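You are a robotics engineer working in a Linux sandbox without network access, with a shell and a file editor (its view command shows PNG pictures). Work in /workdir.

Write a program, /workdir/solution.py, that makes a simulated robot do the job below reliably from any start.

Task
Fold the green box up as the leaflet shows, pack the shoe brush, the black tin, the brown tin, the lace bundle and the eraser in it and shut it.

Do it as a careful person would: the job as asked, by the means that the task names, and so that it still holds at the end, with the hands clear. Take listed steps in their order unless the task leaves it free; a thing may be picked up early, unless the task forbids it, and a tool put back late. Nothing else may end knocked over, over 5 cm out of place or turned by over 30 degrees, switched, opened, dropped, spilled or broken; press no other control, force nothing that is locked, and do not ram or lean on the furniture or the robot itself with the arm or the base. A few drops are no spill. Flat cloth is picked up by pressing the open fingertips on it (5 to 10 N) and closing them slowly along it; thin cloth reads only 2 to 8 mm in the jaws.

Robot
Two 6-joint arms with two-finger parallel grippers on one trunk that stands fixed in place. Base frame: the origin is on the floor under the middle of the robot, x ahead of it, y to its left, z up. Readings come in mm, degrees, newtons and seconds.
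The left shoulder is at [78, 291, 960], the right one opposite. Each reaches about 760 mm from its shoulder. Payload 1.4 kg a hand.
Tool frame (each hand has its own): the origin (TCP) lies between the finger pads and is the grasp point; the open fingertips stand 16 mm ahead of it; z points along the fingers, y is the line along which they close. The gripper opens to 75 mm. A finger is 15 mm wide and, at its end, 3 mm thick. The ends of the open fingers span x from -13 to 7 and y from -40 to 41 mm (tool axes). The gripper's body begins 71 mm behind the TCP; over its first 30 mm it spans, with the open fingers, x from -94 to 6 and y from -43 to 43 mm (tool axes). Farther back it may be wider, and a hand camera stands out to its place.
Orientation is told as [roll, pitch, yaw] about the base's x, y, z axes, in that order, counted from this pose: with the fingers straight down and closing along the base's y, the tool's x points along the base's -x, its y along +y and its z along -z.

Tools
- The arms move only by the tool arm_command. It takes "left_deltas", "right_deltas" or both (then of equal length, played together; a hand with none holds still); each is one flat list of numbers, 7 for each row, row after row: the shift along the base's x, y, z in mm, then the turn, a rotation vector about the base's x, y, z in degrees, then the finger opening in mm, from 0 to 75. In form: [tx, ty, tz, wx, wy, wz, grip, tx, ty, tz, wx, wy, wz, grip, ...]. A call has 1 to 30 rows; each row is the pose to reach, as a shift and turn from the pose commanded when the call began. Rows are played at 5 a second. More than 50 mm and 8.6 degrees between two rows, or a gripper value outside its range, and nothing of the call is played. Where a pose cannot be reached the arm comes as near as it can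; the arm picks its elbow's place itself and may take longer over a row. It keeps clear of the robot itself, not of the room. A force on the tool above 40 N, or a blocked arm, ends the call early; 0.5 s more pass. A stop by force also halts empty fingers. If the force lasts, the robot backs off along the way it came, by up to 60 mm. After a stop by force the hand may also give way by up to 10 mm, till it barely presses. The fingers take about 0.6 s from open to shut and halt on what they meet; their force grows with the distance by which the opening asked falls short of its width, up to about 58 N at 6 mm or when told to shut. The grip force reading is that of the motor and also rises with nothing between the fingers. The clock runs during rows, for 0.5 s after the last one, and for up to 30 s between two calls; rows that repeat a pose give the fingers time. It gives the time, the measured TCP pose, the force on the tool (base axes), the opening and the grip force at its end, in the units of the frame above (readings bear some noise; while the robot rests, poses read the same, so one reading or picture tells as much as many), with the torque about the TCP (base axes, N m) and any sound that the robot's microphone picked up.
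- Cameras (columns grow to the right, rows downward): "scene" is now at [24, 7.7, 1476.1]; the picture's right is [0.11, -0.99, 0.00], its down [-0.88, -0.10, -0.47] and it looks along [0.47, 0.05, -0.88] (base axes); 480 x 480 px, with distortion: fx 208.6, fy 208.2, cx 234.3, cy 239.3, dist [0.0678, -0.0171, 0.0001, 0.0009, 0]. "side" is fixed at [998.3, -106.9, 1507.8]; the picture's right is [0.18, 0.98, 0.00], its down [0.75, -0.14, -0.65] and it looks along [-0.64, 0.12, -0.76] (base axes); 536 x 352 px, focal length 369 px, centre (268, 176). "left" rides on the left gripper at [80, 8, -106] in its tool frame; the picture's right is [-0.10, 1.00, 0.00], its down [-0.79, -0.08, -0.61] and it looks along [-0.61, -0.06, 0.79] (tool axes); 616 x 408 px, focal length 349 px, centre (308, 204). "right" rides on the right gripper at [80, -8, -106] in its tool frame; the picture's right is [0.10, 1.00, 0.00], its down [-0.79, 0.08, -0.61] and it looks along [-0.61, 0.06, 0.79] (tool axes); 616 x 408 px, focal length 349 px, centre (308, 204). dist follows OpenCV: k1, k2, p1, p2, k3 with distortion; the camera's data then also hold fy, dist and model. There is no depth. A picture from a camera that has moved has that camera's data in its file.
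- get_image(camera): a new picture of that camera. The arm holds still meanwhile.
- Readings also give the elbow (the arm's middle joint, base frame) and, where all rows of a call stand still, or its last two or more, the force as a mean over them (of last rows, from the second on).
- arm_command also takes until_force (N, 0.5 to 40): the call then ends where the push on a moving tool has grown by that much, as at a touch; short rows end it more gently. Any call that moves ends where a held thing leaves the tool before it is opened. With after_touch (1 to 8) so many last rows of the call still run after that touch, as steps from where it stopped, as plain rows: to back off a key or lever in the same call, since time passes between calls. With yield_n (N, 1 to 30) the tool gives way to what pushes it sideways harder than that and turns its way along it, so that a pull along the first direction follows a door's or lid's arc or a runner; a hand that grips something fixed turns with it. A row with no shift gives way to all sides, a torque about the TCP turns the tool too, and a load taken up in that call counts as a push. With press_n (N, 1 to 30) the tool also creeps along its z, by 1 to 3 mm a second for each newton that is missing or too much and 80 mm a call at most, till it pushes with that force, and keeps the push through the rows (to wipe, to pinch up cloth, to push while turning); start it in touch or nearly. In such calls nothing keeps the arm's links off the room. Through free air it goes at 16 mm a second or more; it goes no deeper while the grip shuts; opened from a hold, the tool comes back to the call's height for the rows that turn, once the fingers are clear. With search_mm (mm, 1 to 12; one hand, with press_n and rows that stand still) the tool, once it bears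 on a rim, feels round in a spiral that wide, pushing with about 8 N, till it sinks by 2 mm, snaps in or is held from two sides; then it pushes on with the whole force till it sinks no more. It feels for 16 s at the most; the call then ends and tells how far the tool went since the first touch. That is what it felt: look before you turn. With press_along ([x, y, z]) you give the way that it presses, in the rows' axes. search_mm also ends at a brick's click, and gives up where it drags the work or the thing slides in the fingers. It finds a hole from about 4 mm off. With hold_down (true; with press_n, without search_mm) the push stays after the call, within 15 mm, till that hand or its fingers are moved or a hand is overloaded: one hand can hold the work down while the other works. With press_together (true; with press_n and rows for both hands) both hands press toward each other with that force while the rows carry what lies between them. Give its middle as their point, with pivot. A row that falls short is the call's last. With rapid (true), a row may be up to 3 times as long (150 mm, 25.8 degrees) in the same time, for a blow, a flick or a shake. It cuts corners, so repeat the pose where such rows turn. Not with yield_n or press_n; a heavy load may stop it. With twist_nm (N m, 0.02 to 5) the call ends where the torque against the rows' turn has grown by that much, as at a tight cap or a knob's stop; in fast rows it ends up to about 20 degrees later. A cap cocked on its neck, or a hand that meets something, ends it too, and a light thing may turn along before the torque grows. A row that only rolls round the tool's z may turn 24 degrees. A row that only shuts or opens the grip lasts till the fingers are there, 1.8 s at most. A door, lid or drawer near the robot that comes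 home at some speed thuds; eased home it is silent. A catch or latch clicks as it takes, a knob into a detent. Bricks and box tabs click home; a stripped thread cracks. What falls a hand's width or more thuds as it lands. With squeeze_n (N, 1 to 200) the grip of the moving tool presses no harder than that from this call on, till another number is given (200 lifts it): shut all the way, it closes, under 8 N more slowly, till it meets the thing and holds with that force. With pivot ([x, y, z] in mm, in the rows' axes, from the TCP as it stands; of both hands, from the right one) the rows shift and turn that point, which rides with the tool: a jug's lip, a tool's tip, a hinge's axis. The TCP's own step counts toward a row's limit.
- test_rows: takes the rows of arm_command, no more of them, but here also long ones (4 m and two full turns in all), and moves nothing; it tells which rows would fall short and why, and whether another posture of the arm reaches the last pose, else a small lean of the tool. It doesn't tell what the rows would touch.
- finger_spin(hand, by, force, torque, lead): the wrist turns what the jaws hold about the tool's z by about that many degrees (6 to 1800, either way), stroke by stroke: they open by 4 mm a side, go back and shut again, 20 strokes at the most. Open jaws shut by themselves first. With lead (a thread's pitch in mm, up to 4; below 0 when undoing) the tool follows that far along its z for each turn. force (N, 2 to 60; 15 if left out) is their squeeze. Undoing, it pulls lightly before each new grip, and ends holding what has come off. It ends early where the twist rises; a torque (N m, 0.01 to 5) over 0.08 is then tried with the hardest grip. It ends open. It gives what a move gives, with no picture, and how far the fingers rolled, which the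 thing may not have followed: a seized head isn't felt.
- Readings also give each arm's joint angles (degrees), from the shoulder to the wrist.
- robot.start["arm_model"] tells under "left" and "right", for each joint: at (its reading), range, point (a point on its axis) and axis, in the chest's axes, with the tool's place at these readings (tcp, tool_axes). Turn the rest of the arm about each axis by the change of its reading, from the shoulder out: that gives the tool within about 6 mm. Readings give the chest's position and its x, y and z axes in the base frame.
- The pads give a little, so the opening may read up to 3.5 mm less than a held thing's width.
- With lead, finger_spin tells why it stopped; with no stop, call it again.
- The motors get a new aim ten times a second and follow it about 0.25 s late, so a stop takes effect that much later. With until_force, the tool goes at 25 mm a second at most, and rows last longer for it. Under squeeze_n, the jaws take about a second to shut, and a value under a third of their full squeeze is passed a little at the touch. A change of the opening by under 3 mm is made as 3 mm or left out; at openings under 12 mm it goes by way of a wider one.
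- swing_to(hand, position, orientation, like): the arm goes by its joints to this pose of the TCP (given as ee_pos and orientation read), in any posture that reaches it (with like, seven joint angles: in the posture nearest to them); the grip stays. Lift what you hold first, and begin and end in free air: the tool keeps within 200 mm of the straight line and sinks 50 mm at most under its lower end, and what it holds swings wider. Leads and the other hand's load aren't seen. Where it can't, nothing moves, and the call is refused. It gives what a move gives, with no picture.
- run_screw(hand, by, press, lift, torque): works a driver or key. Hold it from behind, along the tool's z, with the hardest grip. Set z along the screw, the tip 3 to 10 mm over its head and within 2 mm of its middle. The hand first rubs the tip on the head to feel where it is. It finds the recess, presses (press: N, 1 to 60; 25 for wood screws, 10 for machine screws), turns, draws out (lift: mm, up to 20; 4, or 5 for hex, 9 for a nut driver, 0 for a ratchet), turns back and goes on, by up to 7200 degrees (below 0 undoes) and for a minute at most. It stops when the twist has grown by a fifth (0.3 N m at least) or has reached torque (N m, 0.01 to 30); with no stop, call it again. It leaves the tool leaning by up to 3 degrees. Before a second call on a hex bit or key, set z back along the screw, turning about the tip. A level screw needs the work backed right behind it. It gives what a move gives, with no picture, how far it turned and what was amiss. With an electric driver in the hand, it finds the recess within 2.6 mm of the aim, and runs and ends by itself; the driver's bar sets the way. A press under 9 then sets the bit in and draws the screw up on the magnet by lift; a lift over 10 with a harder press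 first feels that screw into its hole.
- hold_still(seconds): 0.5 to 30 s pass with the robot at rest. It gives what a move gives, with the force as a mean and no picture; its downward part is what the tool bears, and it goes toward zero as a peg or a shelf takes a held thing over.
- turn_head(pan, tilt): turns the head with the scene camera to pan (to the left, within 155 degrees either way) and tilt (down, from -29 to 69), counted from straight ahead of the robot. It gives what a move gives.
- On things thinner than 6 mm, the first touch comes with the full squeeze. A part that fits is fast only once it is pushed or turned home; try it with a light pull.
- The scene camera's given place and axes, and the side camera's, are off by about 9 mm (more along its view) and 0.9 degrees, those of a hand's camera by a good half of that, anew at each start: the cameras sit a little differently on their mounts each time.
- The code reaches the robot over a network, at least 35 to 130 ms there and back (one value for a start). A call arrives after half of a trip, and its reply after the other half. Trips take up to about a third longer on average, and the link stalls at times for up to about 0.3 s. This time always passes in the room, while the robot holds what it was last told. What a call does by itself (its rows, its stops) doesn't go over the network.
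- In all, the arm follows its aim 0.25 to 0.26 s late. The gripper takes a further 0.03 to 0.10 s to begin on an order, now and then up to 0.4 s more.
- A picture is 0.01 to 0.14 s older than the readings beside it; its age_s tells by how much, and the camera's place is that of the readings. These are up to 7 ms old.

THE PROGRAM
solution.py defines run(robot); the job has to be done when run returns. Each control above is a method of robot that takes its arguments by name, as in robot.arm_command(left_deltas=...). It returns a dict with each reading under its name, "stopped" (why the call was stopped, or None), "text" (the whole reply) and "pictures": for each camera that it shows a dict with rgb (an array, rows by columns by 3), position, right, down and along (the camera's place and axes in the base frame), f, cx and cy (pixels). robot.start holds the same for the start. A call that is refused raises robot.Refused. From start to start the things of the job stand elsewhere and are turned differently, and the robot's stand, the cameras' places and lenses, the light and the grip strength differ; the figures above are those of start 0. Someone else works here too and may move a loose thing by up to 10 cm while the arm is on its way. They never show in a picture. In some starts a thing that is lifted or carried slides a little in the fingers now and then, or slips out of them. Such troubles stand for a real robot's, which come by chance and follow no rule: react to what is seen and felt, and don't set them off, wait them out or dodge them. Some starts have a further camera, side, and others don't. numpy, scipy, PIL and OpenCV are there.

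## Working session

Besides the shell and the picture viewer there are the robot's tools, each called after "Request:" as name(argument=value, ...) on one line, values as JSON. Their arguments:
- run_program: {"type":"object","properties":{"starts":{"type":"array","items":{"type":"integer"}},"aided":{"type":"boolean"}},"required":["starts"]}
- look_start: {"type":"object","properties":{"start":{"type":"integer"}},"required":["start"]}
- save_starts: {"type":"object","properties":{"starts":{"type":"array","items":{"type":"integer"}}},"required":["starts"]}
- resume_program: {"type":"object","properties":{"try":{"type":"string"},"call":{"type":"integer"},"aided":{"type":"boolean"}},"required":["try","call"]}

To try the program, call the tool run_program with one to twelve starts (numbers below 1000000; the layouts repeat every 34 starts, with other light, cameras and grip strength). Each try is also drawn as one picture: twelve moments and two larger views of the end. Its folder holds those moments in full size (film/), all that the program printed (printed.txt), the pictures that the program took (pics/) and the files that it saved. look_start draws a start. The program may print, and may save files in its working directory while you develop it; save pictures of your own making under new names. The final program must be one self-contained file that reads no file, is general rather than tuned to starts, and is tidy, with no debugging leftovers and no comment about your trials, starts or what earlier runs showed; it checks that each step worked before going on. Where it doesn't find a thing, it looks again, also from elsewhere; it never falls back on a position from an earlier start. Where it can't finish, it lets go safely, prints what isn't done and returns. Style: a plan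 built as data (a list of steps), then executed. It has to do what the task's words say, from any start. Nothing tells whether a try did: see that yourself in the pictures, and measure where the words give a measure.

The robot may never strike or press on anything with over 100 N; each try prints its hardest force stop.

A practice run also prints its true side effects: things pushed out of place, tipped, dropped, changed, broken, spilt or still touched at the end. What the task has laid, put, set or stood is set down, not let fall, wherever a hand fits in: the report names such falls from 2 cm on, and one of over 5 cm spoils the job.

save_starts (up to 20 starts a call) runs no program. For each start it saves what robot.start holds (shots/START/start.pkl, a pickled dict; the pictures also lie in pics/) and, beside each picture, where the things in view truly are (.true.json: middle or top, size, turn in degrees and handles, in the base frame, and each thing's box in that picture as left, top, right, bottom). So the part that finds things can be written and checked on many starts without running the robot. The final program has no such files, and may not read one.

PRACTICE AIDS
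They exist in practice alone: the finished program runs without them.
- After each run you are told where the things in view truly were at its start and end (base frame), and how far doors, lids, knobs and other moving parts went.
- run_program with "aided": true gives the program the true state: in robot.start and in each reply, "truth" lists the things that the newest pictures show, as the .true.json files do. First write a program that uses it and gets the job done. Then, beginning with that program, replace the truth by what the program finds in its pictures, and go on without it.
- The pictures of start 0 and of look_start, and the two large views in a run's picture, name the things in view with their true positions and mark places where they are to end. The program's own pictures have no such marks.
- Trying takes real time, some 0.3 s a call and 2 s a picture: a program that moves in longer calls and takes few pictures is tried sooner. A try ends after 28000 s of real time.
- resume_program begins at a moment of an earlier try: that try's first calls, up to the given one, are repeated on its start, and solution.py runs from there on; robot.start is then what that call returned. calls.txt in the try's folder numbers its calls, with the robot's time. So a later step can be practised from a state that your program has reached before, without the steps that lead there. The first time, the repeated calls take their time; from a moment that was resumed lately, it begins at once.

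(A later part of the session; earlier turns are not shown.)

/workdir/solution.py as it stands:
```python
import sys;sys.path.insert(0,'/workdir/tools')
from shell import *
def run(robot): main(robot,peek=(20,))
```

```bash
cd /workdir && ls src tools && wc -c src/* && cat tools/build.sh tools/all.sh
```

```text
src:
a_geometry.py
b_arm.py
c_box.py
d_motion.py
e_sight.py
f_watching.py
g_folding.py
h_strokes.py
i_packing.py
j_job.py
k_plan.py

tools:
__pycache__
all.sh
build.sh
cal.py
cal1.py
cal2.py
cal3.py
calls.py
dev.py
dev2.py
dev3.py
devsol.txt
dry.py
dv.py
ed.py
fake.py
flat.py
geo.py
goodset.py
goodtest.py
kin.py
kp.py
lay.py
losttest.py
map.py
mont.py
moved.py
old_push.txt
ops.py
plot.py
rep.py
seeset.py
seetest.py
sh.py
shell.py
spotset.py
spottest.py
st.py
t.py
t2.py
tmpl.py
top.py
traytest.py
why.py
  2280 src/a_geometry.py
  9593 src/b_arm.py
  4856 src/c_box.py
 14601 src/d_motion.py
 25293 src/e_sight.py
 15008 src/f_watching.py
 20670 src/g_folding.py
 21526 src/h_strokes.py
 14647 src/i_packing.py
 18941 src/j_job.py
  3553 src/k_plan.py
150968 total
#!/bin/bash
# build.sh: the self-contained solution.py
cd /workdir; ./py - <<'P'
import glob
head='"""Folds the green box as its leaflet shows, packs the five goods into it and shuts it."""\n'
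open('solution.py','w').write(head+'\n\n'.join(open(f).read() for f in sorted(glob.glob('src/*.py'))))
P
./py -c "import solution;print('ok',len(open('solution.py').read()))"
#!/bin/bash
# all.sh layouts...: dry runs on a snapshot of src, results in /tmp/dry/N.txt
mkdir -p /tmp/dry; cd /workdir; export SRC=$(mktemp -d); cp src/* $SRC
echo "$@" | tr ' ' '\n' | xargs -P${P:-2} -I{} sh -c './py tools/dry.py {} > /tmp/dry/{}.txt 2>&1'
for n in "$@"; do cat /tmp/dry/$n.txt; done
```

```bash
cd /workdir && cat src/f_watching.py
```

```text
# ---------------------------------------------------------------- looking

BOARD = 9.0   # the thickness of the board on which the goods lie
LOST = .5     # a fit that finds a smaller share of the box's edges than this is not believed
PALM = np.array(list(itertools.product((-94, 6), (-45, 45), (-69, -100))), float)
# What stands around the work, from corner to corner in the table's axes: cloths, socks, shelf board, lasts and post.
SURROUNDINGS = np.array([[(-1200, 400, 0), (-745, 680, 52)], [(-240, 395, 0), (85, 660, 10)], [(25, -800, 220), (450, 200, 295)],
                         [(105, -800, 295), (450, 0, 380)], [(20, 160, -100), (65, 215, 900)]], float)


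def shown(hand, a, points, blocks=()):
    """The share of these points that a hand's camera would show in each posture, past its fingers, the beam and the blocks."""
    eyes, axes = hand.camera(a, hand.errors)
    local = (points - eyes[:, None]) @ axes
    right, down = np.moveaxis(local[..., :2] / np.maximum(local[..., 2:], 1), -1, 0)
    framed = (abs(right) < .82) & (down > -.55) & (down < np.where(abs(right) < .2, .25, -.08))
    return (framed & ~pierces(eyes[:, None], points, [BEAM, *blocks])).mean(1)


class Watcher(Body):
    """Finds out where things are, and how the arms and cameras are off."""

    def __init__(self, robot):
        super().__init__(robot)
        self.head = np.zeros(3), np.eye(3)   # how the scene camera truly sits on its mount
        self.random = np.random.default_rng(0)
        self.goods, self.board = {}, None    # for each of the goods: if it is in the tray, its place and its yaw
        self.woods = {name: [wood_samples(data["rgb"])] for name, data in robot.start["pictures"].items()}

    def picture(self, name):
        data = self.robot.get_image(camera=name)["pictures"][name]
        (eye, axes), balls = camera_pose(data), {hand.name: hand.balls(hand.actual(), hand.opening) for hand in self.hands}
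        self.woods[name] = (self.woods[name] + [wood_samples(data["rgb"])])[:8]
        white = np.median(np.concatenate(self.woods[name] + [np.full((1, 3), 4.9, np.float32)]), 0)
        if name == "scene":
            picture = Picture(data, eye + axes @ self.head[0], axes @ self.head[1], white, np.concatenate(list(balls.values())))
            picture.given, picture.doubt = (eye, axes), np.repeat([1.5, .1], 3)
            return picture
        hand = getattr(self, name)
        R = axes @ hand.mount[1].T
        hand.read = hand.angles(eye - R @ hand.mount[0], R)
        (eye, axes), (p, R) = hand.camera(hand.read, hand.errors), hand.pose(hand.read + hand.misreading(hand.read))
        balls[name][:HAND] = eye - 999 * axes[:, 2]
        parts = [p + points @ R.T for points in (*np.split(fingers(hand.opening), 2), PALM)]
        picture = Picture(data, eye, axes, white, np.concatenate(list(balls.values())), parts)
        picture.read = hand.read
        return picture

    def views(self, hand, targets, distances, margin):
        """The postures, clear of everything, in which a hand's camera looks at one of these points."""
        sight = PRESSES @ hand.mount[1] @ unit([0, -.25, 1])
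        offsets = -apply(PRESSES, hand.mount[0]) - np.array(distances)[:, None, None] * sight
        p = (np.array(targets)[:, None, None] + offsets).reshape(-1, 3)
        turn = np.arange(len(p)) % len(PRESSES)
        a, other = hand.solve(p, PRESSES[turn]), self.other(hand)
        a = a[(hand.room(a) > 10) & (sight[turn, 2] < -.55)]
        return a[self.clearance(hand, a, 75., self.box.blocks(), other.balls(other.actual(), other.opening)[None]) > margin]

    def stand_back(self):
        self.travel({hand: (np.r_[azimuth, hand.parked[1:]], 75) for hand, azimuth in zip(self.hands, (45, -25))})

    def find_box(self):
        """Find the flat blank and what stands around it, with the head turned if need be."""
        self.stand_back()
        pan, tilt = self.robot.start["head pan, tilt"]
        for turn in (0, 20, -20, 45):
            if turn:
                self.robot.turn_head(pan=pan + turn, tilt=tilt)
            picture = self.picture("scene")
            if boxes := find_blank(picture):
                self.box, pictures = boxes[0], []
                self.note_furniture(picture)
                for hand in self.hands:
                    self.lookout(hand, np.concatenate([box.rim()[::4] for box in boxes]))
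                    pictures.append(self.picture(hand.name))
                self.box = max(boxes, key=lambda box: sum(locate(copy.copy(picture), box) for picture in pictures))
                return picture
        raise Trouble("the blank is nowhere to be seen")

    def note_furniture(self, picture):
        rating, corner, axes = find_table(picture, self.box.origin)
        foot, turn = find_leaflet(picture, corner, axes)
        leaning_back = turn @ rot(-27 * X)
        self.table, self.head_place = (corner, axes), picture.eye
        self.room = [BEAM, MAST, (foot + leaning_back @ [0, 58, 148], leaning_back, np.array([212, 60, 150.]))]
        self.room += [(corner + axes @ (low + high) / 2, axes, (high - low) / 2) for low, high in SURROUNDINGS]
        self.furniture = self.room

    def inland(self, points):
        """How far points lie within the table's near edge and its right end."""
        corner, axes = self.table
        along, back, _ = np.moveaxis((points - corner) @ axes, -1, 0)
        return np.minimum(np.minimum(back, -along), np.minimum(along + 1000, 715 - back))

    def study(self, hand, count=9):
        """Pictures of the blank from postures that differ as much as possible, each located on the blank."""
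        box = self.box
        self.stand_back()
        a = self.views(hand, box.place([(u, v, 0) for u in (-90, 0, 90) for v in (-130, 0, 130)]), (280, 340, 400), 55)
        share = shown(hand, a, box.place(MARKS[MARK_CUT][::8]))
        a = a[share.argsort()[-max(len(a) // 2, 60):]]
        chosen = [hand.target]
        while len(chosen) <= min(count, len(a)):
            chosen.append(a[cdist(a * [1, 1, 1, .8, .8, .6], np.array(chosen) * [1, 1, 1, .8, .8, .6]).min(1).argmax()])
        pictures, chosen = [], chosen[1:]
        while chosen:
            goal = chosen.pop(cdist(chosen, [hand.target]).argmin())
            with contextlib.suppress(Trouble):
                self.travel({hand: (goal, 75)})
                picture = self.picture(hand.name)
                if locate(picture, box) > .6:
                    pictures.append(picture)
        return pictures

    def lookout(self, hand, points, variety=0., blocks=()):
        """Bring a hand to a near posture from which its camera shows most of these points past the blocks."""
        middle = points.mean(0)
        a = self.views(hand, [middle], (300, 370, 440), 45)
        aside = norm(cross(hand.chain(a)[0] - middle, unit(self.head_place - middle)))
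        costs = abs((a - hand.target) * [1, 1, 1, .8, .7, .6]).max(1, initial=0) / 100 + .7 * ramp(aside, 200, 80)
        costs += variety * self.random.normal(size=len(a)) - (6 if blocks else 2.5) * shown(hand, a, points, blocks)
        for goal in a[costs.argsort()[:3]]:
            with contextlib.suppress(Trouble):
                return self.travel({hand: (goal, 75)}, parking=False)

    def see(self, sought=(), loose=(), step=32, earlier=()):
        """Fit the box to a new picture from each camera; gives the share of its edges found, the folds' doubts and the pictures.

        Panels that are sought may stand at any angle, loose ones most likely near the one expected.
        """
        pictures = [*map(self.picture, ("left", "right", "scene")), *earlier]
        fixed = LOCKED if self.clicks else {}
        names = [name for name in PANELS if name in (*sought, *loose) and name not in fixed]
        starts = [self.box, place_roughly(self.box, pictures, [name for name in sought if name not in fixed], step)]
        best = refine(starts, pictures, names, self.box)
        if best[0] < LOST + .12:   # it may have been turned, about the middle of its outline
            middle = self.box.rim().mean(0)
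            starts = [Box(*(middle + yawed(turn) @ (self.box.origin - middle))[:2], self.box.yaw + turn, self.box.folds) for turn in range(0, 360, 30)]
            starts = [place_roughly(place_roughly(box, pictures, (), 64), pictures, names) for box in starts]
            best = max(best, refine(starts, pictures, names, self.box), key=lambda found: found[0])
        share, box, doubts, pictures = best
        if share > LOST:
            beyond = max(box.folds["back"] - 90, 0)   # the back wall cannot pass its ears
            self.box = box.folded({**fixed, "back": box.folds["back"] - beyond, "lid": box.folds["lid"] + beyond})
        return share, doubts, pictures

    def look(self, sought=(), loose=()):
        """Find out where the box is and how these panels stand; what is unclear or surprising is looked at from elsewhere too."""
        expected, more, earlier = self.box.folds, [], []
        for variety in (0, .3, .6):
            points = np.concatenate([self.box.rim()[::5]] + [self.box.on(name, PANELS[name][3]) for name in (*sought, *sought, *loose)])
            for hand in self.hands:
                self.lookout(hand, points, variety)
            self.box = self.box.folded(expected)
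            share, doubts, pictures = self.see([*sought, *more], loose, 64 if variety else 32, earlier)
            unclear = [name for name in sought if doubts[name] > 4]
            surprised = any(abs(self.box.folds[name] - expected[name]) > 25 for name in PANELS)
            if share > LOST and not unclear and (variety or not surprised):
                return
            earlier, more = (pictures[:2], []) if share > LOST else ([], list(PANELS)[1:] if variety else [])
        if share <= LOST:
            raise Trouble("the box is not seen clearly")
        self.box = self.box.folded({name: expected[name] for name in unclear if doubts[name] > 8})

    def glance(self):
        """With the hands at the box, make sure that it is still where it was."""
        before = self.box
        if self.see()[0] <= LOST or norm((self.box.where - before.where) * [1, 1, 3]) > 14:
            raise Trouble("the box has been moved")

    def in_tray(self, points):
        return (abs((points - self.box.origin) @ self.box.R)[..., :2] < PANELS["base"][3][2, :2]).all(-1)

    def lying(self, box=None):
        """The place and the yaw of each of the known goods; those in the tray go along with the box."""
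        box = box or self.box
        return {name: (box.place(place), box.yaw + yaw) if inside else (place, yaw) for name, (inside, place, yaw) in self.goods.items()}

    def note_good(self, name, place, yaw):
        box = self.box
        self.goods[name] = (True, (place - box.origin) @ box.R, yaw - box.yaw) if self.in_tray(place) else (False, place, yaw)

    def support(self, point):
        """The height of what lies under a point: the tray's base, the board or the table."""
        if self.in_tray(point):
            return TABLE + CARD
        return TABLE + BOARD * (not self.board or distances(point * [1, 1, 0] + TABLE * Z, [self.board]) < 1)

    def bare(self, points):
        """Whether a thing could lie at these points: in the tray, or on the table and clear of what stands around."""
        return self.in_tray(points) | (self.inland(points) > 25) & (distances(points, self.room[2:]) > 25)

    def spot(self, picture, name, near, size, least=.4, share=.9):
        """Note where one of the goods lies, if a picture shows it around a point, and that share of it at least."""
        rating, place, yaw = find_good(picture, name, near, size, self.bare)
        ray = place + np.mean(GOODS[name][2:]) * Z - picture.eye
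        place = place + ray * (self.support(place) - place[2]) / ray[2]
        found = rating > least and picture.shows(outline(name, place, yaw) + GOODS[name][2] * Z, self.box.blocks()) > share
        if found:   # on wood, a thing's flank and shadow make it seem nearer
            self.note_good(name, place + 5 * unit(ray * [1, 1, 0]) * (not self.in_tray(place)), yaw)
        return found

    def review(self, hand, names, variety=0.):
        """Look with a hand's camera at the places of these goods; gives those that are not seen near them."""
        points = np.concatenate([outline(name, *self.lying()[name])[::2] + 10 * Z for name in names])
        self.lookout(hand, points, variety, self.box.blocks())
        picture = self.picture(hand.name)
        return [name for name in names if not self.spot(picture, name, self.lying()[name][0], 40, .3)]

    def find_goods(self, names):
        """Look for goods where they were, then all over the table, with a hand's camera at one likely place after another."""
        unseen = [name for name in names if name in self.goods]
        for variety, hand in itertools.product((0, .5), sorted(self.hands, key=lambda hand: norm(hand.at() - self.box.origin))):
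            unseen = unseen and self.review(hand, unseen, variety)
        hidden = [name for name in unseen if self.goods[name][0]]   # these stay in the tray unless they are plainly elsewhere
        names = unseen + [name for name in names if name not in self.goods]
        if not names:
            return
        self.goods = {name: where for name, where in self.goods.items() if name not in names or name in hidden}
        (corner, axes), scene = self.table, self.picture("scene")
        hints = [find_good(scene, name, corner + axes @ [-400, 250, 5], 520, self.bare)[1] for name in names]
        places = [self.board[0]] if self.board else []
        places += [np.median(hints, 0), self.box.origin] + [corner + axes @ [along, 200, 5] for along in (-170, -400, -700)]
        for count, (variety, middle, hand) in enumerate(itertools.product((0, .5), places, (self.right, self.left))):
            self.lookout(hand, grid(middle + 15 * Z, 110, 55).reshape(-1, 3), variety, self.box.blocks())
            picture = self.picture(hand.name)
            names = [name for name in names if not self.spot(picture, name, middle, 190, .5 if name in hidden else .4)]
            if set(names) <= set(hidden if count > 4 else ()):
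                return
        raise Trouble(f"the {names[0]} is nowhere to be seen")

    def furnish(self, but=None):
        """Count the board and the goods outside the tray as furniture."""
        self.furniture = self.room + [self.board] + [as_block(name, place, yaw, 5) for name, (inside, place, yaw) in self.goods.items()
                                                     if not inside and name != but]

    def find_board(self):
        """The board lies under the goods, and the brush lies across it."""
        self.find_goods(list(GOODS))
        middle, axes = np.mean([place for place, _ in self.lying().values()], 0), yawed(self.lying()["shoe brush"][1])
        self.board = np.r_[middle[:2], TABLE + BOARD / 2], axes, np.array([96, 151, BOARD / 2])
        self.furnish()
```

```bash
cd /workdir && cat src/g_folding.py && grep -n "doubts" src/e_sight.py
```

```text
# ---------------------------------------------------------------- folding with two hands

# How far the middle of the box's way over the table may lie off the straight line (x, y, yaw).
BULGES = np.array([(0, 0, 0), *((size * cos(a), size * sin(a), 0) for size in (30, 70) for a in range(0, 360, 60)), (0, 0, 25), (0, 0, -25)])


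def curve(a, b, bulge, t):
    return a + t * (b - a) + 4 * t * (1 - t) * bulge


def pressing(box, hold, force=(0, 0, 0), height=0):
    """The waypoint at which shut fingers press on a spot of the box, or hover over it."""
    spot, turn = hold
    return way(box.place(spot) + height * Z, PRESSES[turn], 0, force, PRESS_TIPS[turn])


def resistance(box, name, angle):
    """The moment with which a crease, at rest as in this box, resists being bent to an angle."""
    _, out, _, outline = PANELS[name]
    rest = max(box.folds[name], 0)
    before = rest / .55 + 9
    yielding = np.interp(max(angle, before), [0, 20, 50, 65, 100, 130], [0, 1.7, 1.8, 1.6, 1.15, .95]) / 1000
    return np.ptp(outline @ cross(out, Z)) * yielding * np.clip((angle - rest) / (before - rest), 0, 1)


def folding_force(box, name, point, moment):
    """The least force at a point that has this moment about a crease."""
    origin, axis = box.crease(name)
    sweep = cross(axis, point - origin)
    return 1000 * moment * sweep / dot(sweep, sweep)


def meeting(box, name, p, R, points, heading):
    """The fingertip comes toward p along a heading: where it first touches the panel, and with which of its points."""
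    axes, origin = box.frames[name]
    outline = PANELS[name][3]
    start = p + (points - points[points[:, 2] > 15.9].mean(0)) @ R.T
    sides = np.array([outline.min(0) - CARD / 2 * Z, outline.max(0) + CARD / 2 * Z])
    crossings = (sides[:, None] - (start - origin) @ axes) / (heading @ axes + 1e-9)
    enter, leave = crossings.min(0).max(1), crossings.max(0).min(1)
    enter[enter > leave] = np.inf
    if enter.min() == np.inf:
        raise Trouble(f"the fingers would miss the {name}")
    first = enter < enter.min() + .4
    return start[first].mean(0) + enter.min() * heading, points[first].mean(0)


def stroke(function):
    """The moves that a function makes can be told apart, and worked out anew for the box as it is seen later."""
    def make(box, *arguments):
        move = function(box, *arguments)
        move.name = repr([function.__name__] + [a for a in arguments if not isinstance(a, list)])
        move.arguments, move.anew = arguments, lambda box: make(box, *arguments)
        return move
    return make


class Move:
    """One way to do a stroke: waypoints for a hand in named parts, the box at each, and the panels it may touch."""

    def __init__(self, touches, cost=0., trust=1.):
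        self.touches, self.cost, self.trust = touches, cost, trust
        self.ways, self.boxes, self.parts, self.tips = [], [], {}, {}
        self.held, self.helpers = 999, []   # the other hand holds the box for so many waypoints, and may help after them

    def add(self, part, box, p, R, grip, force=(0, 0, 0), tip=TIP, moment=(0, 0, 0)):
        self.ways.append(way(p, R, grip, force, tip, moment))
        self.boxes.append(box)
        self.parts.setdefault(part, []).append(self.ways[-1])
        self.tips[part] = tip

    def kept(self):
        """The waypoints that matter for planning: those that lie apart, and the one with the greatest force."""
        p, R, _, wrench = (np.array(part) for part in zip(*self.ways))
        marks, kept = np.c_[p, 120 * R[:, :, 0], 120 * R[:, :, 2], 5 * wrench[:, :3]], [0]
        while (far := cdist(marks, marks[kept]).min(1)).max() > 22:
            kept.append(far.argmax())
        return np.array(sorted({*kept, norm(wrench[:, :3]).argmax()}))

    def keys(self):
        return *(np.array(part)[self.kept] for part in zip(*self.ways)), [self.boxes[i] for i in self.kept]

    def fit(self):
        """How much room the box leaves to the hand."""
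        room = []
        for p, R, grip, _, box in zip(*self.keys):
            raised = [block for block in box.blocks(self.touches) if block[0][2] > TABLE + 5] + [BEAM]
            room += [gaps(hand_balls(p, R, grip), box.blocks() + [TABLETOP])[FINGERS:].min() + 8,
                     5 * distances(p + fingers(grip)[::3] @ R.T, raised[:-1] or [COLUMN]).min()]
        return min(room)

    def swept(self, hand):
        return hand.balls(hand.solve(*self.keys[:2]), self.keys[2])

    def elsewhere(self, places):
        """The key waypoints if the box stood at each of these places (x, y, yaw), or at one for each waypoint."""
        (p, R, grip, wrench, _), box = self.keys, self.boxes[0]
        places = places.reshape(len(places), -1, 3)
        turn = yawed(places[..., 2] - box.yaw)
        return (apply(turn, p - box.origin) + places * [1, 1, 0] + TABLE * Z, turn @ R, grip,
                np.concatenate([apply(turn, wrench[:, :3]), apply(turn, wrench[:, 3:])], -1))


class Folder(Watcher):
    """Chooses which hand works and how the other one holds the box down, and brings both there."""

    def __init__(self, robot):
        super().__init__(robot)
        self.hold, self.tried = None, collections.Counter()

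    def rate(self, hand, move, places):
        """How much room a move leaves to a hand's arm, in mm, with the box at each place; and the arm's postures."""
        p, R, grip, wrench = move.elsewhere(places)
        a = hand.solve(p, R)
        free = 3 * hand.room(a).min(1) - 999 * (abs(np.diff(a, axis=1)).max((1, 2)) > 100)
        good, free = free > 3, np.minimum(free, 0)
        if good.any():
            aim, balls = hand.aim(a[good], hand.torques(a[good], wrench[good])), hand.balls(a[good], grip)
            free[good] = np.min([3 * hand.room(a[good]), 3 * hand.room(aim), 3 * hand.slack(a[good], aim) + 8,
                                 65 - 5 * abs(aim - hand.aim(a[good]))[..., 3],
                                 gaps(balls, self.furniture).min(-1) - 5, tucked(balls) - 15,
                                 (balls[..., 2] - RADII)[..., HAND:].min(-1) - TABLE - 10,
                                 gaps(hand.aimed_balls(aim, grip), [BEAM]).min(-1) + 3], (0, 2))
        return np.minimum(free, min(move.fit, 30) if free.max() > 0 else 0) - move.cost, a

    def holds(self, hand, spots, force, boxes):
        """The ways to press with shut fingers on one of these spots of the box, wherever these boxes stand."""
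        which, turn = np.divmod(np.arange(len(spots) * len(PRESSES)), len(PRESSES))
        free, swept = np.full(len(which), 30.), np.zeros((len(which), 0, len(RADII), 3))
        for _, group in itertools.groupby(boxes, lambda box: (box.x, box.y, box.yaw)):
            group = list(group)
            raised = [b for box in group for b in box.blocks() if b[0][2] > TABLE + 4] + [BEAM]
            R, lever = PRESSES[turn], apply(PRESSES, PRESS_TIPS)[turn]
            p = group[0].place(spots)[which] - lever
            a = hand.solve(p, R)
            free = np.min([free, 3 * hand.room(a), 3 * hand.room(hand.solve(p + 30 * Z, R)), self.inland(p + lever) - 20], 0)
            which, turn, free, swept, a, lever = (part[free > 8] for part in (which, turn, free, swept, a, lever))
            aim, plain = (hand.aim(a, hand.torques(a, np.c_[np.tile(f, (len(a), 1)), cross(lever / 1000, f)]))
                          for f in (force, force * Z))
            balls, aimed = hand.balls(a, 0.), hand.aimed_balls(aim, 0.)
            free = np.min([free, gaps(balls, self.furniture).min(-1) - 5, gaps(aimed, [BEAM]).min(-1),
                           3 * hand.room(aim), 3 * hand.slack(a, np.array([aim, plain])).min(0), gaps(balls, raised)[:, 4:].min(-1) + 8,
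                           gaps(balls, [TABLETOP])[:, FINGERS:].min(-1)], 0)
            hovering = hand.aimed_balls(hand.aim(a), 0.) + 30 * Z
            swept = np.concatenate([swept, np.stack([balls, aimed, hand.aimed_balls(plain, 0.), hovering], 1)], 1)
            which, turn, free, swept, a = (part[free > 3] for part in (which, turn, free, swept, a))
        free *= .75 ** np.array([self.tried[hand.name, t] for t in turn])
        return free - .01 * abs(a - hand.target).max(1, initial=0), swept, np.array(spots, float)[which], turn

    def helper(self, hand, move, place, known):
        """The best move, with its score, by which the other hand helps while a hand stays at the end of its own move."""
        other, places = self.other(hand), np.array([place], float)
        if (other, "helpers") not in known:
            rated = [(self.rate(other, helper, places), helper) for helper in move.helpers]
            known[other, "helpers"] = [(score, other.balls(a[[0, -1]], 0.), helper) for ((score,), (a,)), helper in rated if score > 0]
        p, R, grip, _ = move.elsewhere(places)
        busy = hand.balls(hand.solve(p[0, -3:], R[0, -3:]), grip[-3:])
        return max(((min(score, between(balls, busy).min() - 12 - helper.cost), helper) for score, balls, helper in known[other, "helpers"]),
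                   key=lambda pair: pair[0], default=(0, None))

    def choose(self, moves, place, spots=None, press=0, hands=None):
        """With the box at a place: the best score, its hand and move, and with spots the other hand's hold."""
        places = np.array([place], float)
        rated = [(move.trust * .6 ** self.tried[move.name], *self.rate(hand, move, places), hand, move)
                 for move in moves for hand in hands or self.hands]
        best, known, weighed = (0, None, None, None), {}, collections.Counter()
        for trust, (score,), (a,), hand, move in sorted(rated, key=lambda r: -r[0] * r[1][0]):
            if trust * score > best[0] + 1 and move.helpers:
                score = min(score, self.helper(hand, move, place, known)[0])
            if trust * score <= best[0] + 1 or weighed[hand] > 14:
                continue
            weighed[hand] += 1
            p, _, grip, wrench = move.elsewhere(places)
            boxes = [Box(*(b.where + place - move.boxes[0].where), b.folds) for b in move.keys[4]]
            swept, hold = hand.balls(a, grip), None
            score = min(score, min(gaps(b, box.blocks())[-12:].min() for b, box in zip(swept, boxes)) - 5 - move.cost)
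            if spots is not None:
                held = sum(move.kept < move.held)
                p, wrench, grip, a, swept, boxes = p[0, :held], wrench[0, :held], grip[:held], a[:held], swept[:held], boxes[:held]
                other, forces = self.other(hand), wrench[:, :3] * [1, 1, 0]
                if other not in known:
                    known[other] = self.holds(other, spots, -press * Z - .7 * forces[norm(forces).argmax()], boxes[::-2])
                room, balls, spot, turn = known[other]
                twist = abs(cross((p - boxes[0].place(spot)[:, None]) / 1000, forces)[..., 2] + wrench[:, 5]).max(1)
                scores = np.minimum(np.minimum(room, 75 - 100 * twist) - move.cost, score + .001 * room)
                good = scores > best[0]
                if not good.any():
                    continue
                aimed = hand.aimed_balls(hand.aim(a, hand.torques(a, wrench)), grip)
                for k, these in enumerate((swept, aimed, aimed, aimed[[0, -1]])):
                    good = scores > best[0]
                    scores[good] = np.minimum(scores[good], between(balls[good, k], these) - 10 - move.cost)
                score, hold = scores.max(), (spot[scores.argmax()], turn[scores.argmax()])
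            if trust * score > best[0]:
                best = trust * score, hand, move, hold
        return best

    def space(self, boxes, places, brush=0):
        """How far the box in these shapes stays within the table and from all else, at each place; it may brush tall things."""
        box, rims = boxes[0], np.concatenate([b.rim() for b in boxes])
        rims[rims[:, 2] < TABLE + 58, 2] = TABLE   # the side walls pass under the beam, the front wall's ridge does not
        rims = np.r_[rims, boxes[-1].on("top", [(-95, -151.5, 0), (95, -151.5, 0)]) + 6 * Z]
        blocks = [(middle, axes, half - brush * (half.min() > 30)) for middle, axes, half in self.furniture]
        free = distances(box.carried(rims, places), blocks + [COLUMN])
        free = free.min(1) - 4 * (free == 0).sum(1)
        return np.minimum(free, self.inland(box.carried(box.on("base", [(0, 0, 0)]), places)[:, 0]) - 70)

    def places(self, middle, size, count, turn=.55):
        """Places around a middle to which the box can be slid; they differ from it by up to `size` mm and `turn` times as many degrees."""
        box, here, found = self.box, self.box.where, [middle[None]]
        least = min(self.space([box], here[None])[0] - 1, 6)
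        for _ in range(count // 10):
            places = middle + self.random.uniform(-size, size, (count, 3)) * [1, 1.2, turn]
            places = places[self.space([box], places) > 7]
            for bulge in BULGES:
                clear = np.arange(len(places))
                for t in (.5, .25, .75) if turn < .6 else np.linspace(.1, .9, 7):
                    clear = clear[self.space([box], curve(here, places[clear], bulge, t)) > least]
                found, places = found + [places[clear]], np.delete(places, clear, 0)
            if sum(map(len, found)) >= count:
                break
        return np.concatenate(found)[:count]

    def course(self, place, step):
        """The places, so far apart, on the straightest clear way of the box to a place."""
        here = self.box.where
        t = spread(0, 1, step / max(norm((place - here) * [1, 1, 4]), step))[:, None]
        ways = curve(here, place, BULGES[:, None], np.linspace(.15, .85, 7)[:, None])
        free = np.array([self.space([self.box], places).min() for places in ways])
        return curve(here, place, BULGES[(np.minimum(free, 8) - norm(BULGES) / 40).argmax()], t)

    def survey(self, moves, spots=None, press=0):
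        """The best score with its place, among those to which the box can be slid; it is turned right round only if need be."""
        here, found = self.box.where, []
        for turn, hand in itertools.product((.55, .95), self.hands):
            if hand is self.hands[0]:
                if found and max(score for score, _ in found) > 7:
                    break
                wide = self.places(here, 190, 400, turn)
            best = -99, here
            for size, trials in ((None, 14), (40, 8), (15, 5)):
                places = self.places(best[1], size, 100) if size else wide
                effort = norm((places - here) * [1, 1, 3]) / 60
                bounds = np.max([move.trust * self.rate(hand, move, places)[0] for move in moves], 0)
                bounds = np.minimum(bounds, 3 * self.space(moves[0].boxes[::6], places)) - effort
                if moves[0].helpers:
                    good = bounds > best[0]
                    helping = [self.rate(self.other(hand), move, places[good])[0] for move in moves[0].helpers[::2] if good.any()]
                    bounds[good] = np.minimum(bounds[good], np.max(helping or 0, 0))
                for _ in range(trials):
                    i = bounds.argmax()
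                    if bounds[i] < best[0] + 2:
                        break
                    score = min(self.choose(moves, places[i], spots, press, [hand])[0] - effort[i], bounds[i])
                    best = max(best, (score, places[i]), key=lambda pair: pair[0])
                    bounds -= np.exp(-(norm((places - places[i]) * [1, 1, 3]) / (size or 70) * 2) ** 2) * (bounds[i] - score + 1)
                if best[0] > 17:
                    break
            found.append(best)
        return max(found, key=lambda pair: pair[0])

    def aside(self, hand, swept, boxes):
        """A near posture for an idle hand, out of the way of the other arm's postures and of the box in these shapes."""
        noise = self.random.normal(size=(300, 6)) * self.random.uniform(size=(300, 1)) * [45, 25, 25, 20, 15, 0]
        goals = np.r_[[hand.target], hand.target + noise[:150], hand.parked + noise[150:]]
        goals = goals[hand.room(goals) > 5]
        free = self.clearance(hand, goals, hand.grip, [block for box in boxes for block in box.blocks()], swept)
        if free.max() < 12:
            raise Trouble(f"the {hand.name} hand cannot make way")
        return goals[(2 * np.minimum(free, 40) - abs(goals - hand.target).max(1) / 3).argmax()], hand.grip

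    def begin(self, hand, move, hold, press=0):
        """Bring a hand to a move's first waypoint, and press the box down with the other one; gives the move as it is now."""
        if hand is None:
            raise Trouble("the hands find no room to work")
        other = self.other(hand)
        self.tried[move.name] += 1
        goal = other.posture(pressing(self.box, hold, height=30)) if hold else self.aside(other, move.swept(hand), move.keys[4])
        self.travel({other: goal, hand: hand.posture(move.ways[0])})
        self.glance()
        if hold:
            self.hold = other, hold, press
            self.press({other: hold}, press)
        return hand, move.anew(self.box)

    def press(self, holds, force):
        self.move({hand: [pressing(self.box, hold, height=5)] for hand, hold in holds.items()}, step=12)
        self.move({hand: [pressing(self.box, hold, -f * Z) for f in (3, force)] for hand, hold in holds.items()}, step=3)

    def lift_off(self, holds):
        self.move({hand: [pressing(self.box, hold, height=h) for h in (0, 30)] for hand, hold in holds.items()}, step=12)

    def work(self, hand, waypoints, step=8, shift=0, rest=1, **options):
        """Move a hand while the one that holds the box pushes back against it."""
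        rows = hand.line([(p + shift, *more) for p, *more in waypoints], step)
        tracks = {hand: rows + rows[-1:] * rest}
        if self.hold:
            other, hold, press = self.hold
            tracks[other] = [(other.target, 0, pressing(self.box, hold, -press * Z - wrench[:3] * [.7, .7, 0])[3])
                             for _, _, wrench in tracks[hand]]
        self.play(tracks, **options)

    def unhold(self):
        if self.hold:
            (hand, hold, _), self.hold = self.hold, None
            self.lift_off({hand: hold})

    def slide(self, place):
        """Slide the box over the table with a fingertip of each hand."""
        box, change = self.box, place - self.box.where
        boxes = [Box(*where, box.folds) for where in self.course(place, 10)]
        spots = [(u, v, CARD) for u in (-60, 60) for v in (-55, 60)]
        spots += [(u, v, CARD) for u in (-60, 60) for v, name in ((-175, "front"), (120, "back"), (180, "back"), (250, "back"))
                  if box.folds[name] < 2]
        (room, balls, spot, turn), (room2, balls2, spot2, turn2) = (
            self.holds(hand, spots, -10 * Z + 4 * unit(change * [1, 1, 0]), [boxes[0], boxes[len(boxes) // 2], boxes[-1]])
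            for hand in self.hands)
        best = 3, None
        for i in np.random.default_rng(0).permutation(len(room))[:60 if len(room2) else 0]:
            apart = np.min([between(balls2[:, k], balls[i, k]) for k in range(balls.shape[1])], 0)
            scores = np.minimum(np.minimum(room2, apart - 10), room[i]) * np.minimum(norm(spot2 - spot[i]) / 320, 1) ** 2
            if scores.max() > best[0]:
                best = scores.max(), {self.left: (spot[i], turn[i]), self.right: (spot2[scores.argmax()], turn2[scores.argmax()])}
        holds = best[1]
        if not holds:
            raise Trouble("the hands cannot slide the box there")
        self.travel({hand: hand.posture(pressing(box, hold, height=30)) for hand, hold in holds.items()})
        self.glance()
        self.press(holds, 10)
        drags = {hand: 5 * unit(boxes[-1].place(hold[0]) - boxes[-2].place(hold[0])) for hand, hold in holds.items()}
        self.move({hand: [pressing(b, hold, -10 * Z + 5 * unit(b.place(hold[0]) - a.place(hold[0])))
                          for a, b in zip(boxes, boxes[1:])] for hand, hold in holds.items()}, step=12, rest=2)
        self.box = boxes[-1]
        for _ in range(4):
            lags = {hand: (self.box.place(spot) - hand.at(PRESS_TIPS[turn])) * [1, 1, 0] for hand, (spot, turn) in holds.items()}
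            if max(map(norm, lags.values())) < 4:
                break
            drags = {hand: drags[hand] + unit(lag) * min(.2 * norm(lag), 2) for hand, lag in lags.items()}
            self.move({hand: [pressing(self.box, hold, drags[hand] - 10 * Z)] for hand, hold in holds.items()}, rest=2)
        self.lift_off(holds)
217:    """The best fit from one of these boxes with these folds left free: its share, the box, its doubts and the pictures as moved."""
219:    box, share, doubts, pictures = max(fits, key=lambda found: found[1])
223:        box, share, doubts = fit(box, pictures, freedom(6, 2, 1, names), (5, 3, 3))
224:        doubts.update({name: max(doubts[name], 10 - lead) for name, lead in leads.items()})
227:    return share, box, doubts, pictures
```

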